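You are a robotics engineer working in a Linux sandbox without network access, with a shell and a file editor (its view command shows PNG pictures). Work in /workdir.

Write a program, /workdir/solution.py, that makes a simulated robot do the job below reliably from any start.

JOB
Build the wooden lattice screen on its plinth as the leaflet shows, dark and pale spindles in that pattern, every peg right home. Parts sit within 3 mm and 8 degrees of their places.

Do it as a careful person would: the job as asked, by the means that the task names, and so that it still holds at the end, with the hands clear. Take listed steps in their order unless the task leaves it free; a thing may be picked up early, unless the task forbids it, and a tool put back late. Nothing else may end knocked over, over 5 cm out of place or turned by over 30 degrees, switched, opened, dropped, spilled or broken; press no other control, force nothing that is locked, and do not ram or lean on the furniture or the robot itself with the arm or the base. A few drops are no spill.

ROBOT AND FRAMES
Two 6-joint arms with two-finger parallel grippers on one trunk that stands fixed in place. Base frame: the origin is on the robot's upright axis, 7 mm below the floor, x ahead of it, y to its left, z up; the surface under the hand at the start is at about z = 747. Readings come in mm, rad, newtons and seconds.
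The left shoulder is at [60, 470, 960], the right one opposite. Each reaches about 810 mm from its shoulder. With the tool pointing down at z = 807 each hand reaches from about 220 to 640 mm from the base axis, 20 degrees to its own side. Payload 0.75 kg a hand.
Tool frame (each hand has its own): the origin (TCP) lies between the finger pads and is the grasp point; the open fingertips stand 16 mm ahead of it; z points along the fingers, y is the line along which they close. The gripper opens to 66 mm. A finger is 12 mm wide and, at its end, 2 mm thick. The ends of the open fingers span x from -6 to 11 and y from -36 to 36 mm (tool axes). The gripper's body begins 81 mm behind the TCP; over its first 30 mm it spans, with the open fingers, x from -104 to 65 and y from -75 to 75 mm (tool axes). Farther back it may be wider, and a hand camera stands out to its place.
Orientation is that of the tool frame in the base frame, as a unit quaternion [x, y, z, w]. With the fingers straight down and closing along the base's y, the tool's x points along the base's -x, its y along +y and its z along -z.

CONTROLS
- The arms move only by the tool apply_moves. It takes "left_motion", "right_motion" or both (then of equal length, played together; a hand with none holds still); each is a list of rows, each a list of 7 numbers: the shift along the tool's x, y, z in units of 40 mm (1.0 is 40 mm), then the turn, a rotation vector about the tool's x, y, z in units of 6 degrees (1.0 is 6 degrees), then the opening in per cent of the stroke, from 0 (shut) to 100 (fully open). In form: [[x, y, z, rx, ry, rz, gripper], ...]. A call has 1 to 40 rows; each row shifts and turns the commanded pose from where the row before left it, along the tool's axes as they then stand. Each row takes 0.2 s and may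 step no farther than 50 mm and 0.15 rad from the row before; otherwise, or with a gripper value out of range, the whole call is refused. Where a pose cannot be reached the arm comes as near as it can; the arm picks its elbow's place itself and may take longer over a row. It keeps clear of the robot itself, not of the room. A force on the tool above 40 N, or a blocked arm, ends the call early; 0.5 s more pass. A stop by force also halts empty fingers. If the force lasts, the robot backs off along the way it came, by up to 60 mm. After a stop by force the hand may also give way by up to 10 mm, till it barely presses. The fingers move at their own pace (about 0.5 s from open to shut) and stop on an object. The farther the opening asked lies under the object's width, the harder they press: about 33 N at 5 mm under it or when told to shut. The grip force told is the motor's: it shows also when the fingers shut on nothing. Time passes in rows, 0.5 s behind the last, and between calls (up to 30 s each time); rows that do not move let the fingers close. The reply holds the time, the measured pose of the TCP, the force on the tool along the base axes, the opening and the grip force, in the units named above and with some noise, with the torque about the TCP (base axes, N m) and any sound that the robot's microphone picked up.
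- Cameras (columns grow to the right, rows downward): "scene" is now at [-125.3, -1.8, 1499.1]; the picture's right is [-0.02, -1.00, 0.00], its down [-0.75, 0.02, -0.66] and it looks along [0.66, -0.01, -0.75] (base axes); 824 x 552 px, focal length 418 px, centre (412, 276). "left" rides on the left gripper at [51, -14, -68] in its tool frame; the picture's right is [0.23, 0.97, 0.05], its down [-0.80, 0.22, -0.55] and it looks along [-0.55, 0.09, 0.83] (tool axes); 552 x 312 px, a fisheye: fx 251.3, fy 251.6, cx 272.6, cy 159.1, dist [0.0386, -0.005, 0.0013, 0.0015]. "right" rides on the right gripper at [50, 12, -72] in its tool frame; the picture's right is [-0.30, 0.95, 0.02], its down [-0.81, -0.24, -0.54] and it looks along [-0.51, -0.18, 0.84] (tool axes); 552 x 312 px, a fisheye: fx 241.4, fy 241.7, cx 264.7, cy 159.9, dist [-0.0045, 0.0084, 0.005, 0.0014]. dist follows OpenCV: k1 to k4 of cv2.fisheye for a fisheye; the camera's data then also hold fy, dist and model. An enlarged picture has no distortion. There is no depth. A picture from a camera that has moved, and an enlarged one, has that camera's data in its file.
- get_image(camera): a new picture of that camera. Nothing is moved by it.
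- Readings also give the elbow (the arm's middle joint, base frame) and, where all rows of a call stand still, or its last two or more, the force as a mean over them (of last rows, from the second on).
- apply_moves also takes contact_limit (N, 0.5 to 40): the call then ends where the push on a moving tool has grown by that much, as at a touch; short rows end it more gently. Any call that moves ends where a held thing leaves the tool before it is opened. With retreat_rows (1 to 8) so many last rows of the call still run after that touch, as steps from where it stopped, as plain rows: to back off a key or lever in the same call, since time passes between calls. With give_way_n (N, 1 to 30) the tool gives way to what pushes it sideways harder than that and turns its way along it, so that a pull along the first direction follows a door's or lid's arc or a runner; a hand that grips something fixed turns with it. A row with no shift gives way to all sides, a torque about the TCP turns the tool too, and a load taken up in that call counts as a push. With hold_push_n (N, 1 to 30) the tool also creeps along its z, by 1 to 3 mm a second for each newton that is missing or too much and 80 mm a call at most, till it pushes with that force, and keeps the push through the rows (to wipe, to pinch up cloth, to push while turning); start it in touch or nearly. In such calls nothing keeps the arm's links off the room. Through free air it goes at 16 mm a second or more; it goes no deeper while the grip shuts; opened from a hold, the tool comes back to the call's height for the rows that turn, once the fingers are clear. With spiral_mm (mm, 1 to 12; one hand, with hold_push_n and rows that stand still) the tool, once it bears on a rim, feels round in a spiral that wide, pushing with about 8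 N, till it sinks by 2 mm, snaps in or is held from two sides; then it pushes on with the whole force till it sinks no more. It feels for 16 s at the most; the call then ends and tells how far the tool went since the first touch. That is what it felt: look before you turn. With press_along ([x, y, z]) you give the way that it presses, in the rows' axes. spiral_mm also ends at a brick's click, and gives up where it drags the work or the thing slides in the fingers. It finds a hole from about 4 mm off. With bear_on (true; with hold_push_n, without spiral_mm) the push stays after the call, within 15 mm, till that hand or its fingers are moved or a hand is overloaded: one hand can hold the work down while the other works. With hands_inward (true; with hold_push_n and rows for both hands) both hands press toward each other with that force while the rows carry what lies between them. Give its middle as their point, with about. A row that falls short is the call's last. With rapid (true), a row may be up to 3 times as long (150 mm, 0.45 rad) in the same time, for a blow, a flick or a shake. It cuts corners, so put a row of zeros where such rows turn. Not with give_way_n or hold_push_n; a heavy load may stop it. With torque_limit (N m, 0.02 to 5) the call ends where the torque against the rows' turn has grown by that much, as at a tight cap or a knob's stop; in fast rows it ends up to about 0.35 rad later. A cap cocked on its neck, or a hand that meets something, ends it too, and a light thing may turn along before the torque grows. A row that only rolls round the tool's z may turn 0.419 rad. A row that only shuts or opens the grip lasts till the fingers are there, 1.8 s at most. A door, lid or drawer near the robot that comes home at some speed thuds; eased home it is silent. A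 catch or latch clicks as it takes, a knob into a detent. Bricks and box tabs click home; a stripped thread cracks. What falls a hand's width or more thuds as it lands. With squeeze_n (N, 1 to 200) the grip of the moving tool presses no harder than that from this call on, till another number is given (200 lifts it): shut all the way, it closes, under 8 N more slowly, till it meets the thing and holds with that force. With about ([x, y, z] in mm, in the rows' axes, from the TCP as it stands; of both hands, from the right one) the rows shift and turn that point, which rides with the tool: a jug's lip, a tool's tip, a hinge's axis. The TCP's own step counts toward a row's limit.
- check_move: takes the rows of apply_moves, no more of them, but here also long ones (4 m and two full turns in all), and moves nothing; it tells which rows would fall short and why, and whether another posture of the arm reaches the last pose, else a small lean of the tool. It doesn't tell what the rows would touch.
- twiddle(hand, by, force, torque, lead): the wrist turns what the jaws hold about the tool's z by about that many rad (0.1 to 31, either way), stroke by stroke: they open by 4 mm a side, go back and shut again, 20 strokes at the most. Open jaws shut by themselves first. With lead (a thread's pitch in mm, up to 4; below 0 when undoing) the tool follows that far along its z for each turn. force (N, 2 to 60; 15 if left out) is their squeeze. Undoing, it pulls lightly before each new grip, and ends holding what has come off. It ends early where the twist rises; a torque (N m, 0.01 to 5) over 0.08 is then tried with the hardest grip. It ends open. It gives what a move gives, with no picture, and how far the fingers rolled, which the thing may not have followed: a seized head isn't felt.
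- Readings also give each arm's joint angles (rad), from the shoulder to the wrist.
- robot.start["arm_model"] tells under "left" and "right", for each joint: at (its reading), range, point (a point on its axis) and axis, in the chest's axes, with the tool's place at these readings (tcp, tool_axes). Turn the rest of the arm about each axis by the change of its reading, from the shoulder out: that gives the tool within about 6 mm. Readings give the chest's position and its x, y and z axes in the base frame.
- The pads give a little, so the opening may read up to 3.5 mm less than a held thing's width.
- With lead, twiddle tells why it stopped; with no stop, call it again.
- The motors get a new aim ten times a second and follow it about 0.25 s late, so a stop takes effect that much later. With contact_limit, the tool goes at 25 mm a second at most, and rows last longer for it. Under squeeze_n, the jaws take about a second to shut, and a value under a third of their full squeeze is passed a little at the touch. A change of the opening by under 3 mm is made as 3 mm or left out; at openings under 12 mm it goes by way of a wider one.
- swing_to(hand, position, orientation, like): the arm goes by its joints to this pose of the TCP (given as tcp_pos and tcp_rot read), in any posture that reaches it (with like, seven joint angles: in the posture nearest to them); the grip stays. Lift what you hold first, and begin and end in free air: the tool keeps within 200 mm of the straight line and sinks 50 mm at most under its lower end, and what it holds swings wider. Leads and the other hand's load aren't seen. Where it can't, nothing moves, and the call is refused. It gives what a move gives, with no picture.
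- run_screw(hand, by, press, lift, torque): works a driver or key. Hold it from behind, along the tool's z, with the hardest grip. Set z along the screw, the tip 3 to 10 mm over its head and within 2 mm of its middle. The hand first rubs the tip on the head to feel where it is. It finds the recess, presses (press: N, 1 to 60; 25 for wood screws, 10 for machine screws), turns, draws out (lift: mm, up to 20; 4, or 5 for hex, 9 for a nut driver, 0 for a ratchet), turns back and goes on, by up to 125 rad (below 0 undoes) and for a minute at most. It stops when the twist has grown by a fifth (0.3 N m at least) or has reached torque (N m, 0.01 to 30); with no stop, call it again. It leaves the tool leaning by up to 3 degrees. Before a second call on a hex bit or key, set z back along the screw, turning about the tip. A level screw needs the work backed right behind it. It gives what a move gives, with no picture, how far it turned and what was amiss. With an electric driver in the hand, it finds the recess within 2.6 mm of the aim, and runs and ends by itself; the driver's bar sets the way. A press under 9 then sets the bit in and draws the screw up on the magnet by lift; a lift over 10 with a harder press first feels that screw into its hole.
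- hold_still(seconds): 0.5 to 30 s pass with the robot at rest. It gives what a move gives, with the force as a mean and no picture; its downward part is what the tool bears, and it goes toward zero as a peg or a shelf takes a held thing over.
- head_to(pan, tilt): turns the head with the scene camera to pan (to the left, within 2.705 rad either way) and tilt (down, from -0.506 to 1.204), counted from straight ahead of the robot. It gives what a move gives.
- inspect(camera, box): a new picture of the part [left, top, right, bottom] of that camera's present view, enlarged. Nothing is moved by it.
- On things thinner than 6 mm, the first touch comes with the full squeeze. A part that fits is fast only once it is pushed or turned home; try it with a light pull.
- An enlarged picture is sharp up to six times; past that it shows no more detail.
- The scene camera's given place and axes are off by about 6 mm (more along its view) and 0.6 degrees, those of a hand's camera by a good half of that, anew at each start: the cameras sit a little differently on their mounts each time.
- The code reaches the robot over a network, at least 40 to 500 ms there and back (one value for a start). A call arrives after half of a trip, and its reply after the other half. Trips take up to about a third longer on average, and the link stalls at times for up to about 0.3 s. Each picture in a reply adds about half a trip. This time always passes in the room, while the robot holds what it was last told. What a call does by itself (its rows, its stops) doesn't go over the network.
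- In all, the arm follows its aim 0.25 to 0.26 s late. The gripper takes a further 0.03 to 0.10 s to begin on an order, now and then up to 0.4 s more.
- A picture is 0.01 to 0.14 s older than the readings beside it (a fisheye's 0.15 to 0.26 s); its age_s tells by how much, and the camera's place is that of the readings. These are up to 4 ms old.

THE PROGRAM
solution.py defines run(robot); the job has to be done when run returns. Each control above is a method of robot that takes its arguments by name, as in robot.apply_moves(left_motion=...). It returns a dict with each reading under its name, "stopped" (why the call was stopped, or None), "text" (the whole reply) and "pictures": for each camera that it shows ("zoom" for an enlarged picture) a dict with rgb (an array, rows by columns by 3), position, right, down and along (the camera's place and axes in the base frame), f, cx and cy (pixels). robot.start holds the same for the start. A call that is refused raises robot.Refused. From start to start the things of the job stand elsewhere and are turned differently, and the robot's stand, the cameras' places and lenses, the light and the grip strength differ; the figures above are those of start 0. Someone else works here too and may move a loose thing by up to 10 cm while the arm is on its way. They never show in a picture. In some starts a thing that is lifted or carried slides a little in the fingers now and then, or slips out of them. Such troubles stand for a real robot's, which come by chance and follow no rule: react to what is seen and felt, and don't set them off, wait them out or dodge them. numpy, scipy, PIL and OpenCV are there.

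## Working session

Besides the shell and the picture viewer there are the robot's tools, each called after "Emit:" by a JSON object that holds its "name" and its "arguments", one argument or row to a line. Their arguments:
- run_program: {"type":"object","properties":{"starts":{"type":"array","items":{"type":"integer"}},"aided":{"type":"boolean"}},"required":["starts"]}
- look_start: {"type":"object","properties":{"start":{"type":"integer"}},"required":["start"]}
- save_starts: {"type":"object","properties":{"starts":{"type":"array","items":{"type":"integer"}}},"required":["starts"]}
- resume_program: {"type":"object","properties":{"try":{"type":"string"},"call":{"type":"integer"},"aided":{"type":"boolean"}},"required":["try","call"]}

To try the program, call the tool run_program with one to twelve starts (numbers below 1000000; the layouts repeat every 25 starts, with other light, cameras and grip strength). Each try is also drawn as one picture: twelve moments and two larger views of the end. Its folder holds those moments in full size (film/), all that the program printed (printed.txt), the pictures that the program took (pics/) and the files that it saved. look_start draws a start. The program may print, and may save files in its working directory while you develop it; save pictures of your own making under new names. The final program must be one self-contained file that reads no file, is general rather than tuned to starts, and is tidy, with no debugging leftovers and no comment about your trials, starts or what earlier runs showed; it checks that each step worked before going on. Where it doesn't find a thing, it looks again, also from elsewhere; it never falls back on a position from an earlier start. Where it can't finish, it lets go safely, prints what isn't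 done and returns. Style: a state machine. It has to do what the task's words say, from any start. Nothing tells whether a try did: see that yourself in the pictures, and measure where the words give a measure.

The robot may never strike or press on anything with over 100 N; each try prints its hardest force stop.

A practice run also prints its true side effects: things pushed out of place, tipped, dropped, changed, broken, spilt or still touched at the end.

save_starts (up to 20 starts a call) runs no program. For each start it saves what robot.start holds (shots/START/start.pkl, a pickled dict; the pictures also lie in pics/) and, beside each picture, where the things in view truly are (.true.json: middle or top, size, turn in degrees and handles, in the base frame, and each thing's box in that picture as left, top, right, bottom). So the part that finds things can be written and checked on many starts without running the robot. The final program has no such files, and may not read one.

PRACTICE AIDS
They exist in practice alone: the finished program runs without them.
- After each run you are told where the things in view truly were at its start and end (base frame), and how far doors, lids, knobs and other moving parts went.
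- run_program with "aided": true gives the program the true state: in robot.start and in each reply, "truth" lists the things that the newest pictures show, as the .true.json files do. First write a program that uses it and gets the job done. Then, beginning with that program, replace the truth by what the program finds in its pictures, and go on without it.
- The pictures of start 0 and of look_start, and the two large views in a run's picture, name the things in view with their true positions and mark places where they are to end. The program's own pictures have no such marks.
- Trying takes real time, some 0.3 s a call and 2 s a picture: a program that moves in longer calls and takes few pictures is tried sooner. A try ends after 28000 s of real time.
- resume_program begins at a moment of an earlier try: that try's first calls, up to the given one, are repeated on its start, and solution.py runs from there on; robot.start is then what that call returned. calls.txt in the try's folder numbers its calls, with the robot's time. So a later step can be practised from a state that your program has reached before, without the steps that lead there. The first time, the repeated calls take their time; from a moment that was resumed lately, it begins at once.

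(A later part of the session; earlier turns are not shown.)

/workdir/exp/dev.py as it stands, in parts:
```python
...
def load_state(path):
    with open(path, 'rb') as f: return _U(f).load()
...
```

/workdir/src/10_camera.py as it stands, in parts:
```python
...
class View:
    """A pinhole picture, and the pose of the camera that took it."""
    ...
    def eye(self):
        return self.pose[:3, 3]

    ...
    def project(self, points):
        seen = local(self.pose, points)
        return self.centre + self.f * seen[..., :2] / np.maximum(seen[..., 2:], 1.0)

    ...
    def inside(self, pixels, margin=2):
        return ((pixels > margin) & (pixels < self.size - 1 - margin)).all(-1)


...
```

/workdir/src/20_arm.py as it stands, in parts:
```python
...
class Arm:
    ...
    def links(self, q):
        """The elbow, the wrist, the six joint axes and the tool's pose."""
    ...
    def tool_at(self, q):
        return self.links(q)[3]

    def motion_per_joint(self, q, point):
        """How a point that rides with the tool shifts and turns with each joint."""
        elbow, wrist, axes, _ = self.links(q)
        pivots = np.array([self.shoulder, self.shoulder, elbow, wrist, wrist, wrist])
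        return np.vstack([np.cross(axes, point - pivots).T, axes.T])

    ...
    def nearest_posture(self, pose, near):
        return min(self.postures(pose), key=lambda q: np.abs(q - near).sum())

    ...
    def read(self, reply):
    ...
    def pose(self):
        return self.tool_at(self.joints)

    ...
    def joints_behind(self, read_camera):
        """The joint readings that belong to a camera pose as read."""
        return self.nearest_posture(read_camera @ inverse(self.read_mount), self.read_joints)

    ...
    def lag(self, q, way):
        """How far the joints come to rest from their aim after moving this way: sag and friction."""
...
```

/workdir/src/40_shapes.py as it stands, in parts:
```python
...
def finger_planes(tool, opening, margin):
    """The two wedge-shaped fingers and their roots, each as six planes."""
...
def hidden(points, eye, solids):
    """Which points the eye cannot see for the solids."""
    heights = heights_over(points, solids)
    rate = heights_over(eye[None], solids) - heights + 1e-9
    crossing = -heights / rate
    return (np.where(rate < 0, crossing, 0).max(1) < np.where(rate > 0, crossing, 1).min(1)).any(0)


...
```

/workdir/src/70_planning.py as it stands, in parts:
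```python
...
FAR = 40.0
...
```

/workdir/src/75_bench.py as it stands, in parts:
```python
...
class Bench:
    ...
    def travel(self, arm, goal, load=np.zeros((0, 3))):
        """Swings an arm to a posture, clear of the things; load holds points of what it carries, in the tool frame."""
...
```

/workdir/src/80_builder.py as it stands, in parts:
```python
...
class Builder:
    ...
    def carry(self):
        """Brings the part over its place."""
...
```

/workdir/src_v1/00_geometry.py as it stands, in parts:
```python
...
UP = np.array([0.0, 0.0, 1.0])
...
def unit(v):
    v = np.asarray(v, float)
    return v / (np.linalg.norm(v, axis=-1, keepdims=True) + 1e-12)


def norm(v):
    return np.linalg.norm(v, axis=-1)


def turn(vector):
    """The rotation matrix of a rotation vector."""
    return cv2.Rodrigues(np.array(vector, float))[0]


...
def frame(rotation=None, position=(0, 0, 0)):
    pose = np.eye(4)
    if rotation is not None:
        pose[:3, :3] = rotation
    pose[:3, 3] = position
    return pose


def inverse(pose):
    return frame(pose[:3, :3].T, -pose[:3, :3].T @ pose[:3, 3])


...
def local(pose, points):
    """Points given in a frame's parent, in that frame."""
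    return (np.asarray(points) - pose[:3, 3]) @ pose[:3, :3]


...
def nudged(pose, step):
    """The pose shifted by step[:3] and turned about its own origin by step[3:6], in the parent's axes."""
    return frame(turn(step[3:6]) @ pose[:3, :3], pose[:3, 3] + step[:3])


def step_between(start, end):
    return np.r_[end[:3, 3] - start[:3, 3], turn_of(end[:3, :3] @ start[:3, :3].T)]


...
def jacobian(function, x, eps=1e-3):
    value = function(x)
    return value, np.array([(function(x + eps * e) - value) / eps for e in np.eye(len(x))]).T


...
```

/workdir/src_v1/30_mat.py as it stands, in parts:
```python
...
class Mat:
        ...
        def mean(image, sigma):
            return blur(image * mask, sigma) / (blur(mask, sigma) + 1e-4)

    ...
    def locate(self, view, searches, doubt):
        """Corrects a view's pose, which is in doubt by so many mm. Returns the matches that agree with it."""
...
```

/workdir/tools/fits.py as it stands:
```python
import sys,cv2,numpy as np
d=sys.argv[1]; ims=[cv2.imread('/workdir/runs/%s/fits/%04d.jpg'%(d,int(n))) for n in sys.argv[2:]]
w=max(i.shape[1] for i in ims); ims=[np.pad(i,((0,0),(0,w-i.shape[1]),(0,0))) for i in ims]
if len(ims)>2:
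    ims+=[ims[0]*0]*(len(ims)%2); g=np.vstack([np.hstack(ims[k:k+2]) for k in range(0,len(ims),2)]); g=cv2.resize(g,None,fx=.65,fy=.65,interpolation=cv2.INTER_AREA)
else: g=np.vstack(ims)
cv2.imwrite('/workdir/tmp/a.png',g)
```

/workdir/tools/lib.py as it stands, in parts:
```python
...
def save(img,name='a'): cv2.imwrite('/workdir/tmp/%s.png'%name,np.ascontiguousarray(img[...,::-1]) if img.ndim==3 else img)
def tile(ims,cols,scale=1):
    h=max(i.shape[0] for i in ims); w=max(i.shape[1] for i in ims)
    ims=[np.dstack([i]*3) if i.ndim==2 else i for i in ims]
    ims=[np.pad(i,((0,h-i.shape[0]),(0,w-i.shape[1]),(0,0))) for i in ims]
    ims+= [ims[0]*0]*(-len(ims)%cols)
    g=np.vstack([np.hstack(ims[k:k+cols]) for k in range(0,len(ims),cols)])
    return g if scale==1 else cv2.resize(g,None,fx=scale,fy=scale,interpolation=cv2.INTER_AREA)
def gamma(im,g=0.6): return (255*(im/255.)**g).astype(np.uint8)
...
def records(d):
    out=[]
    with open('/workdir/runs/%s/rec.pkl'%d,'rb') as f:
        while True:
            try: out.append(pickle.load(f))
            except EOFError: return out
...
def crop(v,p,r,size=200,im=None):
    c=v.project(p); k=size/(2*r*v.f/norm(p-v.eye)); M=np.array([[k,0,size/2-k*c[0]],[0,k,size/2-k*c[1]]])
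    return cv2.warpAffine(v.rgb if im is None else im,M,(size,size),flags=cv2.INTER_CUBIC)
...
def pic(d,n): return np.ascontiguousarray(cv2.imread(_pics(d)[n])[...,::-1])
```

View /workdir/tmp/a.png

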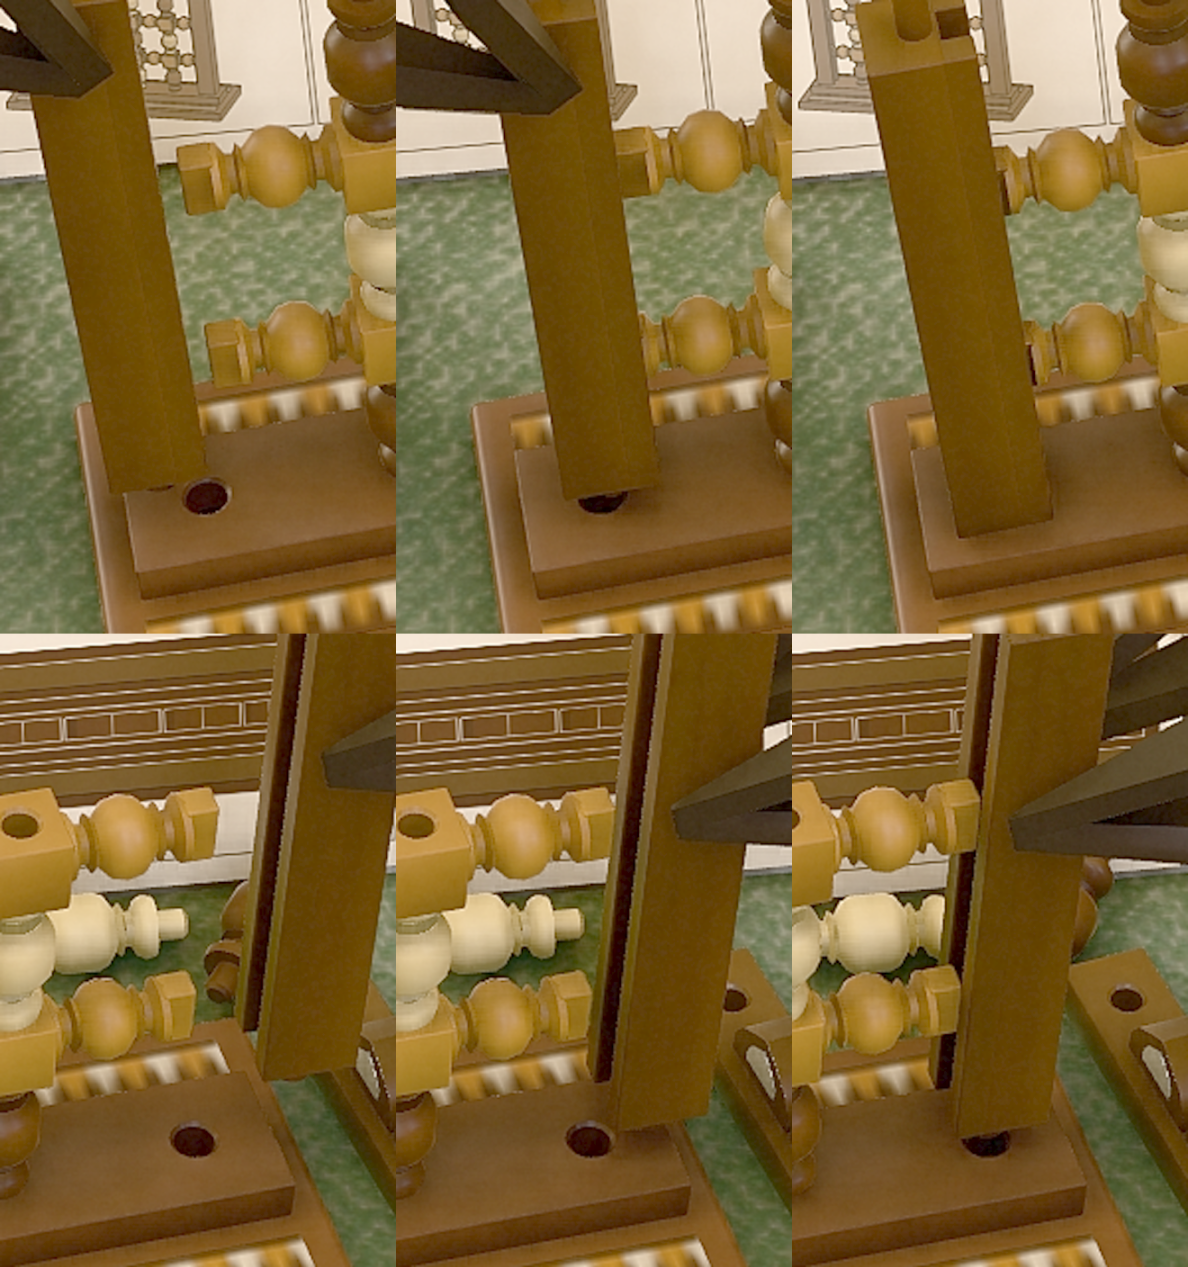

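```bash
cd /workdir && grep -h "heard\|TEXT" runs/017*/out.txt | cut -c1-200 | sort | uniq -c | head -20; sed -n '/JOB 16/,/gauge/p' runs/017_start5/out.txt | grep route; python3 - <<'EOF'
exec(open('/workdir/tools/lib.py').read())
for d in ('017_start5','017_start7'):
    R=records(d); b,_=load_state(sorted(glob.glob('runs/%s/st/*'%d))[0]); A={a.side:a for a in b.bench.arms}; last=None; ok=[]
    for n,name,kw,r in R:
        if name=='swing_to':
            a=A[kw['hand']]; q0=np.delete(last[a.side+'_joint angles'],2); q1=np.delete(kw['like'],2)
            P=np.array([a.tool_at(q)[:3,3] for q in np.linspace(q0,q1,30)]); u=unit(P[-1]-P[0]); dev=norm((P-P[0])-np.outer((P-P[0])@u,u)).max(); sink=min(P[0,2],P[-1,2])-P[:,2].min()
            if isinstance(r,str): print(d,n,q0,q1,'dev %.0f sink %.0f'%(dev,sink))
            else:
                qe=np.delete(r[a.side+'_joint angles'],2); ok.append((dev,sink,np.abs(qe-q1).max(),q0[4]*q1[4]<0,r['clock']-last['clock'],np.abs(q1-q0).max()))
        if isinstance(r,dict) and 'left_joint angles' in r: last=r
    ok=np.array(ok); print(ok.max(0)); print(ok[np.argsort(-ok[:,1])[:6]]); print(ok[ok[:,3]>0])
d='017_start5'
save(tile([gamma(pic(d,n),.7) for n in (744,751,768)],3,0.55))
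EOF
```

```text
      1 [871 953s] TEXT heard: thud
[751 833s] route 1 0.0
[752 835s] route 1 1.5278611755371116
[762 849s] route 3 15.416083093865225
017_start5 388 [ 0.01 -0.2   2.37 -1.86 -0.8   0.68] [ 0.89  0.8   1.07 -0.14  0.45  0.1 ] dev 168 sink 0
017_start5 462 [0.34 0.72 1.19 0.36 1.18 1.45] [ 1.05  0.55  1.43  1.37 -0.74 -0.98] dev 74 sink 0
017_start5 528 [0.55 0.23 2.1  0.26 1.01 0.52] [ 0.85  0.03  2.    0.59 -0.49 -0.51] dev 73 sink 0
017_start5 568 [0.45 0.65 0.95 0.08 1.04 1.44] [ 0.88  0.54  1.81  0.5  -0.78 -0.34] dev 58 sink 9
017_start5 634 [ 0.4   0.09  1.58 -0.01  1.04  1.76] [ 1.07  0.72  1.47  1.1  -0.93 -0.79] dev 67 sink 0
017_start5 764 [ 0.81  0.1   2.5   1.24 -1.12 -0.43] [ 0.3   0.45  1.11  1.32  1.44 -2.  ] dev 136 sink 20
[158.06   5.99   0.04   1.    25.1    4.15]
[[135.15   5.99   0.01   1.     4.2    3.03]
 [ 81.29   0.62   0.02   0.     2.7    1.51]
 [  2.63   0.     0.03   0.     1.3    0.58]
 [ 34.88   0.     0.02   0.     1.5    0.61]
 [ 10.21   0.     0.     0.     3.7    0.47]
 [ 20.41   0.     0.02   0.     1.9    1.1 ]]
[[138.29   0.     0.02   1.     3.5    2.25]
 [ 91.36   0.     0.02   1.     2.2    1.25]
 [158.06   0.     0.02   1.     3.3    2.29]
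 [141.6    0.     0.01   1.     4.3    2.55]
 [ 61.08   0.     0.01   1.    11.9    2.23]
 [ 91.18   0.     0.01   1.     5.     2.56]
 [119.65   0.     0.01   1.     4.7    2.73]
 [135.15   5.99   0.01   1.     4.2    3.03]]
017_start7 161 [ 0.51 -0.13  2.62  1.35 -0.49 -0.58] [ 0.92  0.84  1.22 -0.68  0.54  1.03] dev 52 sink 0
017_start7 263 [ 0.2  -0.02  2.62 -1.74 -0.43  0.94] [ 0.79  0.66  1.29 -0.18  0.61  0.27] dev 120 sink 0
017_start7 295 [ 0.4   0.29  2.35  0.95 -0.61 -0.44] [ 1.07  0.58  1.1  -0.89  0.46  1.09] dev 71 sink 0
017_start7 329 [ 0.73  0.32  2.3   1.32 -0.51 -0.78] [ 0.97  0.63  1.29 -0.87  0.58  1.2 ] dev 64 sink 0
017_start7 362 [ 0.56  0.45  1.96  1.18 -0.47 -0.81] [ 1.06  0.54  1.17 -1.05  0.64  1.4 ] dev 69 sink 0
[190.57   3.48   0.04   1.    40.7    4.18]
[[41.25  3.48  0.03  1.    5.    2.01]
 [ 4.12  1.54  0.01  0.    4.    3.91]
 [30.99  0.54  0.02  1.    3.9   1.3 ]
 [15.95  0.07  0.01  0.    2.4   2.11]
 [65.21  0.    0.01  0.    1.9   0.91]
 [16.75  0.    0.02  0.    4.2   0.46]]
[[ 48.21   0.     0.02   1.     4.     1.48]
 [190.57   0.     0.02   1.     3.4    2.24]
 [ 30.99   0.54   0.02   1.     3.9    1.3 ]
 [ 28.25   0.     0.02   1.     5.     2.21]
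 [ 41.25   3.48   0.03   1.     5.     2.01]]
```

View /workdir/tmp/a.png

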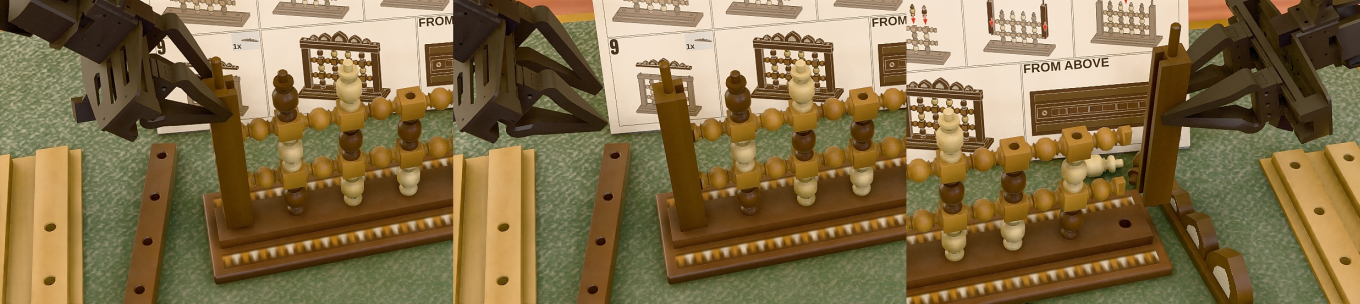

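```bash
cd /workdir && python3 - <<'EOF'
exec(open('/workdir/tools/lib.py').read())
C=[]
for d in sorted(glob.glob('runs/016*')):
    K=load_state(d+'/things2.pkl'); head,arms,mat,mosaic,V,leaf=load_state(d+'/survey2.pkl')
    for t in K:
        if t.kind=='bar':
            for e in (-1,1):
                p=carry(t.pose,t.shape.scale*np.array([e*119,0,10]))
                for v in V:
                    sol=finger_planes(v.pose@inverse(v.owner.mount),66,3)
                    if v.inside(v.project(p),50) and not hidden(p[None],v.eye,sol)[0]:
                        C.append((norm(p-v.eye),unit(local(t.pose,v.eye)-local(t.pose,p))*[e,1,1],gamma(crop(v,p,18,220),.7)))
    del V,mosaic
C.sort(key=lambda c:c[0]+100*c[1][2])
for c in C[:12]: print(round(c[0]),c[1])
save(tile([c[2] for c in C[:12]],6))
EOF
cat > tools/d3.py <<'EOF'
exec(open('/workdir/tools/lib.py').read())
D=[]
for dd in sys.argv[1:]:
  for d in sorted(glob.glob('runs/%s*'%dd)):
    d=d[5:]; R=records(d); b,_=load_state(sorted(glob.glob('runs/%s/st/*'%d))[0]); A={a.side:a for a in b.bench.arms}; aim={}; k={}
    for a in A.values(): a.read(R[0][3])
    for n,name,kw,r in R[1:]:
        if not isinstance(r,dict) or name not in('swing_to','apply_moves'): continue
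        side=kw.get('hand') or ('left' if 'left_motion' in kw else 'right'); a=A[side]; q0=a.read_joints; a0=aim.get(side,q0)
        if name=='swing_to': aim[side]=np.delete(kw['like'],2); k[side]=0; rows=0
        else:
            P=a.tool_at(a0); q=a0
            for row in kw[side+'_motion']: P=P@frame(turn(np.radians(6*np.array(row[3:6]))),40*np.array(row[:3])); q=a.nearest_posture(P,q)
            aim[side]=q; k[side]=k.get(side,0)+1; rows=len(kw[side+'_motion'])
        a.read(r); D.append(dict(d=d,n=n,a=a,q0=q0,q1=a.read_joints,a0=a0,a1=aim[side],k=k[side],rows=rows,op=a.opening))
EOF
cat > tools/d4.py <<'EOF'
exec(open('/workdir/tools/d3.py').read())
def tipmiss(e):
    a=e['a']; way=np.tanh((e['q1']-e['q0'])/0.001); res=e['q1']-e['a1']-a.lag(e['q1']+a.offsets,way); return res*1000,way
for lab,sel in (('swing',lambda e:e['k']==0),('first glide',lambda e:e['k']==1 and e['rows']>1 and e['rows']<10),('descent',lambda e:e['k']>1 and 4<=e['rows']<8 and e['op']<25 and e['q1'][1]>e['q0'][1]+.004),('trim',lambda e:e['rows']==1 and e['k']>1 and np.abs(e['a1']-e['a0']).max()>1e-4)):
    E=[e for e in D if sel(e) and np.abs(tipmiss(e)[0]).max()<40]; Rr=np.array([tipmiss(e)[0] for e in E]); W=np.array([tipmiss(e)[1] for e in E])
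    print(lab,len(E))
    for s in (1,-1): print('  way',s,'mean',np.array([Rr[W[:,j]*s>.8,j].mean() for j in range(6)]),'sd',np.array([Rr[W[:,j]*s>.8,j].std() for j in range(6)]),(W*s>.8).sum(0))
    T=[]
    for e,r in zip(E,Rr):
        a=e['a']; p=carry(a.tool_at(e['q1']),[0,0,25]); v=a.motion_per_joint(e['q1'],p)[:3]@r/1000; o=unit((p-a.shoulder)*[1,1,0]); T.append([v@o,v@np.cross(UP,o),v[2]])
    print('  tip',np.mean(T,0),np.std(T,0))
EOF
python3 tools/d4.py 017 2>/dev/null
```

```text
142 [0.29 0.02 0.96]
140 [0.16 0.06 0.99]
161 [0.48 0.39 0.79]
142 [0.11 0.02 0.99]
153 [0.12 0.43 0.89]
155 [ 0.35 -0.08  0.93]
156 [0.1  0.37 0.92]
154 [0.04 0.18 0.98]
174 [0.21 0.4  0.89]
175 [-0.1   0.46  0.88]
169 [ 0.25 -0.19  0.95]
169 [ 0.27 -0.07  0.96]
swing 240
  way 1 mean [ 0.91  3.74 -5.22  0.61  2.62  2.71] sd [2.6  3.77 4.03 5.79 3.95 4.73] [ 84 122  98  98 115 113]
  way -1 mean [ 0.44  3.12 -8.04 -2.02  0.85 -2.07] sd [3.33 4.35 5.12 4.56 4.04 5.53] [ 97 118 122 117 114 110]
  tip [1.4  0.12 0.25] [1.43 1.47 2.51]
first glide 31
  way 1 mean [-1.77  4.27 -9.5  -2.9   0.61  0.15] sd [1.65 2.27 3.99 3.68 1.48 6.17] [10 29 16 15  4 13]
  way -1 mean [ 0.79   nan -9.53  3.84  2.09 -1.59] sd [1.3   nan 5.36 6.39 4.03 6.92] [ 5  0 10 14 25 16]
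  tip [ 1.96 -0.15 -0.17] [1.33 1.34 3.63]
descent 61
  way 1 mean [-2.7   0.59 -9.29  1.6   2.43  2.61] sd [6.08 5.35 4.12 8.3  3.53 8.15] [22 61 36 34  4 22]
  way -1 mean [ 0.13   nan -7.25 -0.84  1.26 -0.86] sd [1.73  nan 6.51 7.25 3.57 7.79] [ 6  0 17 22 57 34]
  tip [ 2.29 -0.67  2.52] [1.74 2.76 4.04]
trim 298
  way 1 mean [-3.32  8.49 -5.17 -0.69  2.53  3.3 ] sd [5.62 8.25 5.84 6.04 4.34 5.84] [ 33 103 113 135 117 110]
  way -1 mean [  0.03  -4.52 -12.55  -3.12  -0.83  -3.46] sd [2.15 9.95 4.56 6.01 4.81 6.04] [ 39  41  76  99 130 133]
  tip [ 1.52 -0.92 -0.58] [1.86 2.9  5.18]
```

View /workdir/tmp/a.png

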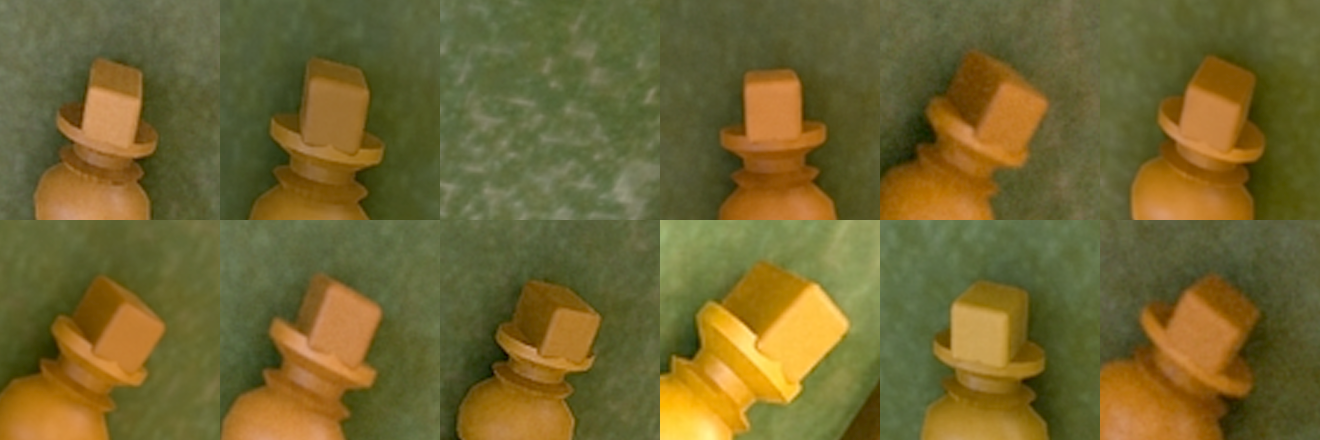

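```bash
cd /workdir
cat > tools/e1.py <<'EOF'
exec(open('/workdir/tools/lib.py').read())
for d in sys.argv[1:]:
    R=records(d); b,_=load_state(sorted(glob.glob('runs/%s/st/*'%d))[0]); B=b.bench; A={a.side:a for a in B.arms}; S=[]; hist={'left':[],'right':[]}
    for n,name,kw,r in R:
        if not isinstance(r,dict): continue
        if 'left_joint angles' in r:
            for a in B.arms: a.read(r); hist[a.side].append(a.read_joints)
        if name=='inspect' and kw['camera'] in A:
            a=A[kw['camera']]; p=dict(r['pictures']['zoom']); p['rgb']=pic(d,n); v=View(p,a); q=a.joints_behind(v.read_pose)
            if S and np.abs(S[-1]['q']-q).max()<0.1: continue
            m=B.mat.locate(v,(12,4,3),6)
            if m is not None and len(m[0])>=12:
                H=np.array(hist[a.side]); dq=q-H[::-1]; way=np.array([np.sign(dq[np.argmax(np.abs(dq[:,j])>0.02),j]) for j in range(6)])
                S.append(dict(n=n,side=a.side,q=q,px=(m[0]-v.centre)/v.f,P=m[1],way=way,op=a.opening,pose=v.pose))
    print(d,len(S)); pickle.dump(S,open('runs/%s/sight.pkl'%d,'wb'))
EOF
(python3 tools/e1.py 017_start5 & python3 tools/e1.py 017_start7 017_start0; wait)
cat > tools/e2.py <<'EOF'
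exec(open('/workdir/tools/lib.py').read())
from scipy.optimize import least_squares
def torque(a,q):
    el,wr,ax,T=a.links(q); piv=np.array([a.shoulder,a.shoulder,el,wr,wr,wr])
    M=[(8.,(a.shoulder+el)/2+.2*(el-a.shoulder),2),(7.5,el+.55*(wr-el),4),(7.,carry(T,[-3,0,-115]),6)]
    t=np.zeros(6)
    for w,p,k in M: t[:k]+=(np.cross(p-piv,[0,0,-w])*ax).sum(1)[:k]/1000
    return t
if __name__=='__main__':
  for d in sys.argv[1:]:
    S=pickle.load(open('runs/%s/sight.pkl'%d,'rb')); b,_=load_state(sorted(glob.glob('runs/%s/st/*'%d))[0]); B=b.bench
    for a in B.arms:
        s=[e for e in S if e['side']==a.side]
        for e in s:
            e['t']=torque(a,e['q']+a.offsets)
            J=jacobian(lambda x:(lambda L:(L[:,:2]/L[:,2:]).ravel()*500)(local(nudged(e['pose'],x*[1,1,1,.003,.003,.003]),e['P'])),np.zeros(6))[1]
            C=np.linalg.inv(J.T@J/0.8**2)+np.eye(6)*.3**2; e['W']=np.linalg.cholesky(np.linalg.inv(C)).T
        def res(x,mode):
            o=[]
            for e in s:
                q=e['q']+a.offsets+x[:6]*.01
                if 'f' in mode: q=q+x[18:24]*.01*e['t']
                if 'b' in mode: q=q+x[24:30]*.01*np.tanh(e['t']/.03)
                if 'w' in mode: q=q+x[30:36]*.003*e['way']
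                if 'g' in mode: q=q+x[36:42]*.01*e['q']
                P=frame(turn(x[15:18]*.003),x[12:15]*2)@a.tool_at(q)@nudged(a.mount,x[6:12]*[3,3,3,.005,.005,.005])
                o.append(e['W']@(step_between(e['pose'],P)/[1,1,1,.003,.003,.003]))
            return np.r_[np.concatenate(o),x*.7]
        print(d,a.side,len(s),'flipped',sum(e['q'][4]<0 for e in s),'before %.2f'%np.sqrt((res(np.zeros(42),'')[:-42]**2).mean()))
        for mode in ('','f','b','w','g','fb'):
            r=least_squares(res,np.zeros(42),args=(mode,),loss='soft_l1',f_scale=2,max_nfev=8); x=r.x
            print('  ',mode or '-','%.2f'%np.sqrt((r.fun[:-42]**2).mean()),*[x[k:k+6]*sc for c,k,sc in (('f',18,10),('b',24,10),('w',30,3),('g',36,10)) if c in mode],x[:6]*10 if not mode else '')
EOF
(python3 tools/e2.py 017_start5 > tmp/o1.txt & python3 tools/e2.py 017_start7 017_start0; wait; cat tmp/o1.txt)
```

```text
017_start5 50
017_start7 39
017_start0 46
017_start7 left 20 flipped 4 before 2.73
   - 0.80 [ 1.01  5.13 -9.31 -1.61  6.77  1.32]
   f 0.75 [-0.    0.2   0.71  1.85  1.8   0.1 ] 
   b 0.80 [-0.    2.66 -4.64  0.25 -0.04 -0.62] 
   w 0.75 [-0.31 -0.16 -0.38  0.37  0.41  0.32] 
   g 0.61 [-2.21 -1.56 -2.34  0.04 -1.01  0.31] 
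   fb 0.75 [-0.    0.16  0.86  1.96  4.    0.01] [-0.    0.58 -4.81  0.01 -0.51  0.1 ] 
017_start7 right 19 flipped 1 before 1.43
   - 0.84 [ 0.98  3.33 -6.48  0.11  3.95  0.39]
   f 0.75 [ 0.   -0.06  1.68 -1.75  0.52 -1.06] 
   b 0.83 [-0.    1.67 -3.27 -0.11 -0.21 -1.74] 
   w 0.77 [-0.03 -0.22 -0.54 -0.25  0.06 -0.27] 
   g 0.64 [-0.92 -2.79 -3.11 -0.09 -1.   -0.38] 
   fb 0.73 [-0.   -0.13  1.75 -6.09  4.86 -0.08] [-0.    1.89 -5.46  0.58 -0.85 -2.51] 
017_start0 left 22 flipped 0 before 1.87
   - 0.89 [  1.87 -12.59   9.92  -3.11  -5.21  -2.17]
   f 0.87 [ 0.   -0.08 -0.52  2.79  2.8   2.01] 
   b 0.87 [ 0.   -6.08  4.92  0.14  0.53  2.8 ] 
   w 0.86 [-0.04 -0.2   0.01 -0.25 -0.34 -0.15] 
   g 0.86 [-0.77  0.17  0.91 -0.87 -0.23 -0.26] 
   fb 0.86 [-0.    0.02 -0.54  6.12  0.48  0.09] [-0.   -5.87  5.43 -0.61  0.52  3.22] 
017_start0 right 24 flipped 1 before 1.40
   - 0.77 [-3.97 -0.01  3.83  2.24 -2.55 -1.72]
   f 0.75 [-0.    0.13 -0.75  2.68  2.05 -0.88] 
   b 0.76 [ 0.    0.02  1.99  0.4   0.16 -1.93] 
   w 0.75 [-0.15  0.06  0.17  0.16 -0.    0.23] 
   g 0.72 [-0.69  1.53  1.48 -0.76 -0.05  0.04] 
   fb 0.75 [ 0.    0.13 -0.75  1.57  2.17 -0.05] [ 0.   -0.54  3.19  0.24 -0.02 -1.49] 
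017_start5 left 30 flipped 0 before 1.15
   - 0.62 [ 0.21  3.28 -3.3   0.17  2.81  1.97]
   f 0.61 [-0.    0.02  0.18 -2.76 -0.05  0.36] 
   b 0.62 [ 0.    1.64 -1.72 -0.2  -0.1   0.42] 
   w 0.61 [-0.09  0.01 -0.09  0.3   0.08  0.11] 
   g 0.60 [-0.62 -0.58 -0.5   1.17 -0.08  0.08] 
   fb 0.60 [ 0.   -0.03  0.27 -4.29  2.37  0.  ] [-0.    1.46 -2.03  0.44 -0.51  0.05] 
017_start5 right 20 flipped 3 before 1.26
   - 1.02 [-0.25  4.01 -2.61  1.31  0.67  1.29]
   f 1.01 [-0.    0.01 -0.15 -1.94  0.87  0.25] 
   b 1.02 [ 0.    1.89 -1.26 -0.23 -0.04  0.67] 
   w 1.02 [0.01 0.05 0.01 0.05 0.17 0.11] 
   g 1.02 [-0.09 -0.63 -0.8  -0.38 -0.59 -0.06] 
   fb 1.01 [-0.   -0.01 -0.04 -1.8   2.57  0.02] [-0.    2.03 -1.1   0.04 -0.43  0.41] 
```

```bash
cd /workdir && ls src exp tools runs && wc -l src/*
```

```text
exp:
base.py
cam.py
dev.py
e1.py
e2.py
e3.py
e4.py
e5.py
e6.py
e7.py
e_cal.py
e_ins.py
mat.py

runs:
003_start0
004_start0
005_start0
005_start12
005_start3
005_start5
006_start0
006_start3
006_start5
007_start0
008_start0
008_start12
009_start0
010_start0
011_start0
012_start0
013_start0
014_start0
015_start0
016_start0
016_start1
016_start11
016_start12
016_start14
016_start17
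016_start20
016_start3
016_start4
016_start5
016_start7
016_start9
017_start0
017_start5
017_start7

src:
00_geometry.py
10_camera.py
20_arm.py
30_mat.py
40_shapes.py
50_fitting.py
60_leaflet.py
62_finding.py
70_planning.py
75_bench.py
80_builder.py

tools:
a1.py
a2.py
a3.py
a4.py
a5.py
a6.py
a7.py
a8.py
b1.py
b2.py
build.py
c1.py
c2.py
c3.py
c4.py
c5.py
d1.py
d2.py
d3.py
d4.py
e1.py
e2.py
fits.py
lib.py
ls_starts.py
plot.py
  114 src/00_geometry.py
   77 src/10_camera.py
  260 src/20_arm.py
  193 src/30_mat.py
  217 src/40_shapes.py
  196 src/50_fitting.py
   59 src/60_leaflet.py
  252 src/62_finding.py
  214 src/70_planning.py
  165 src/75_bench.py
  297 src/80_builder.py
 2044 total
```

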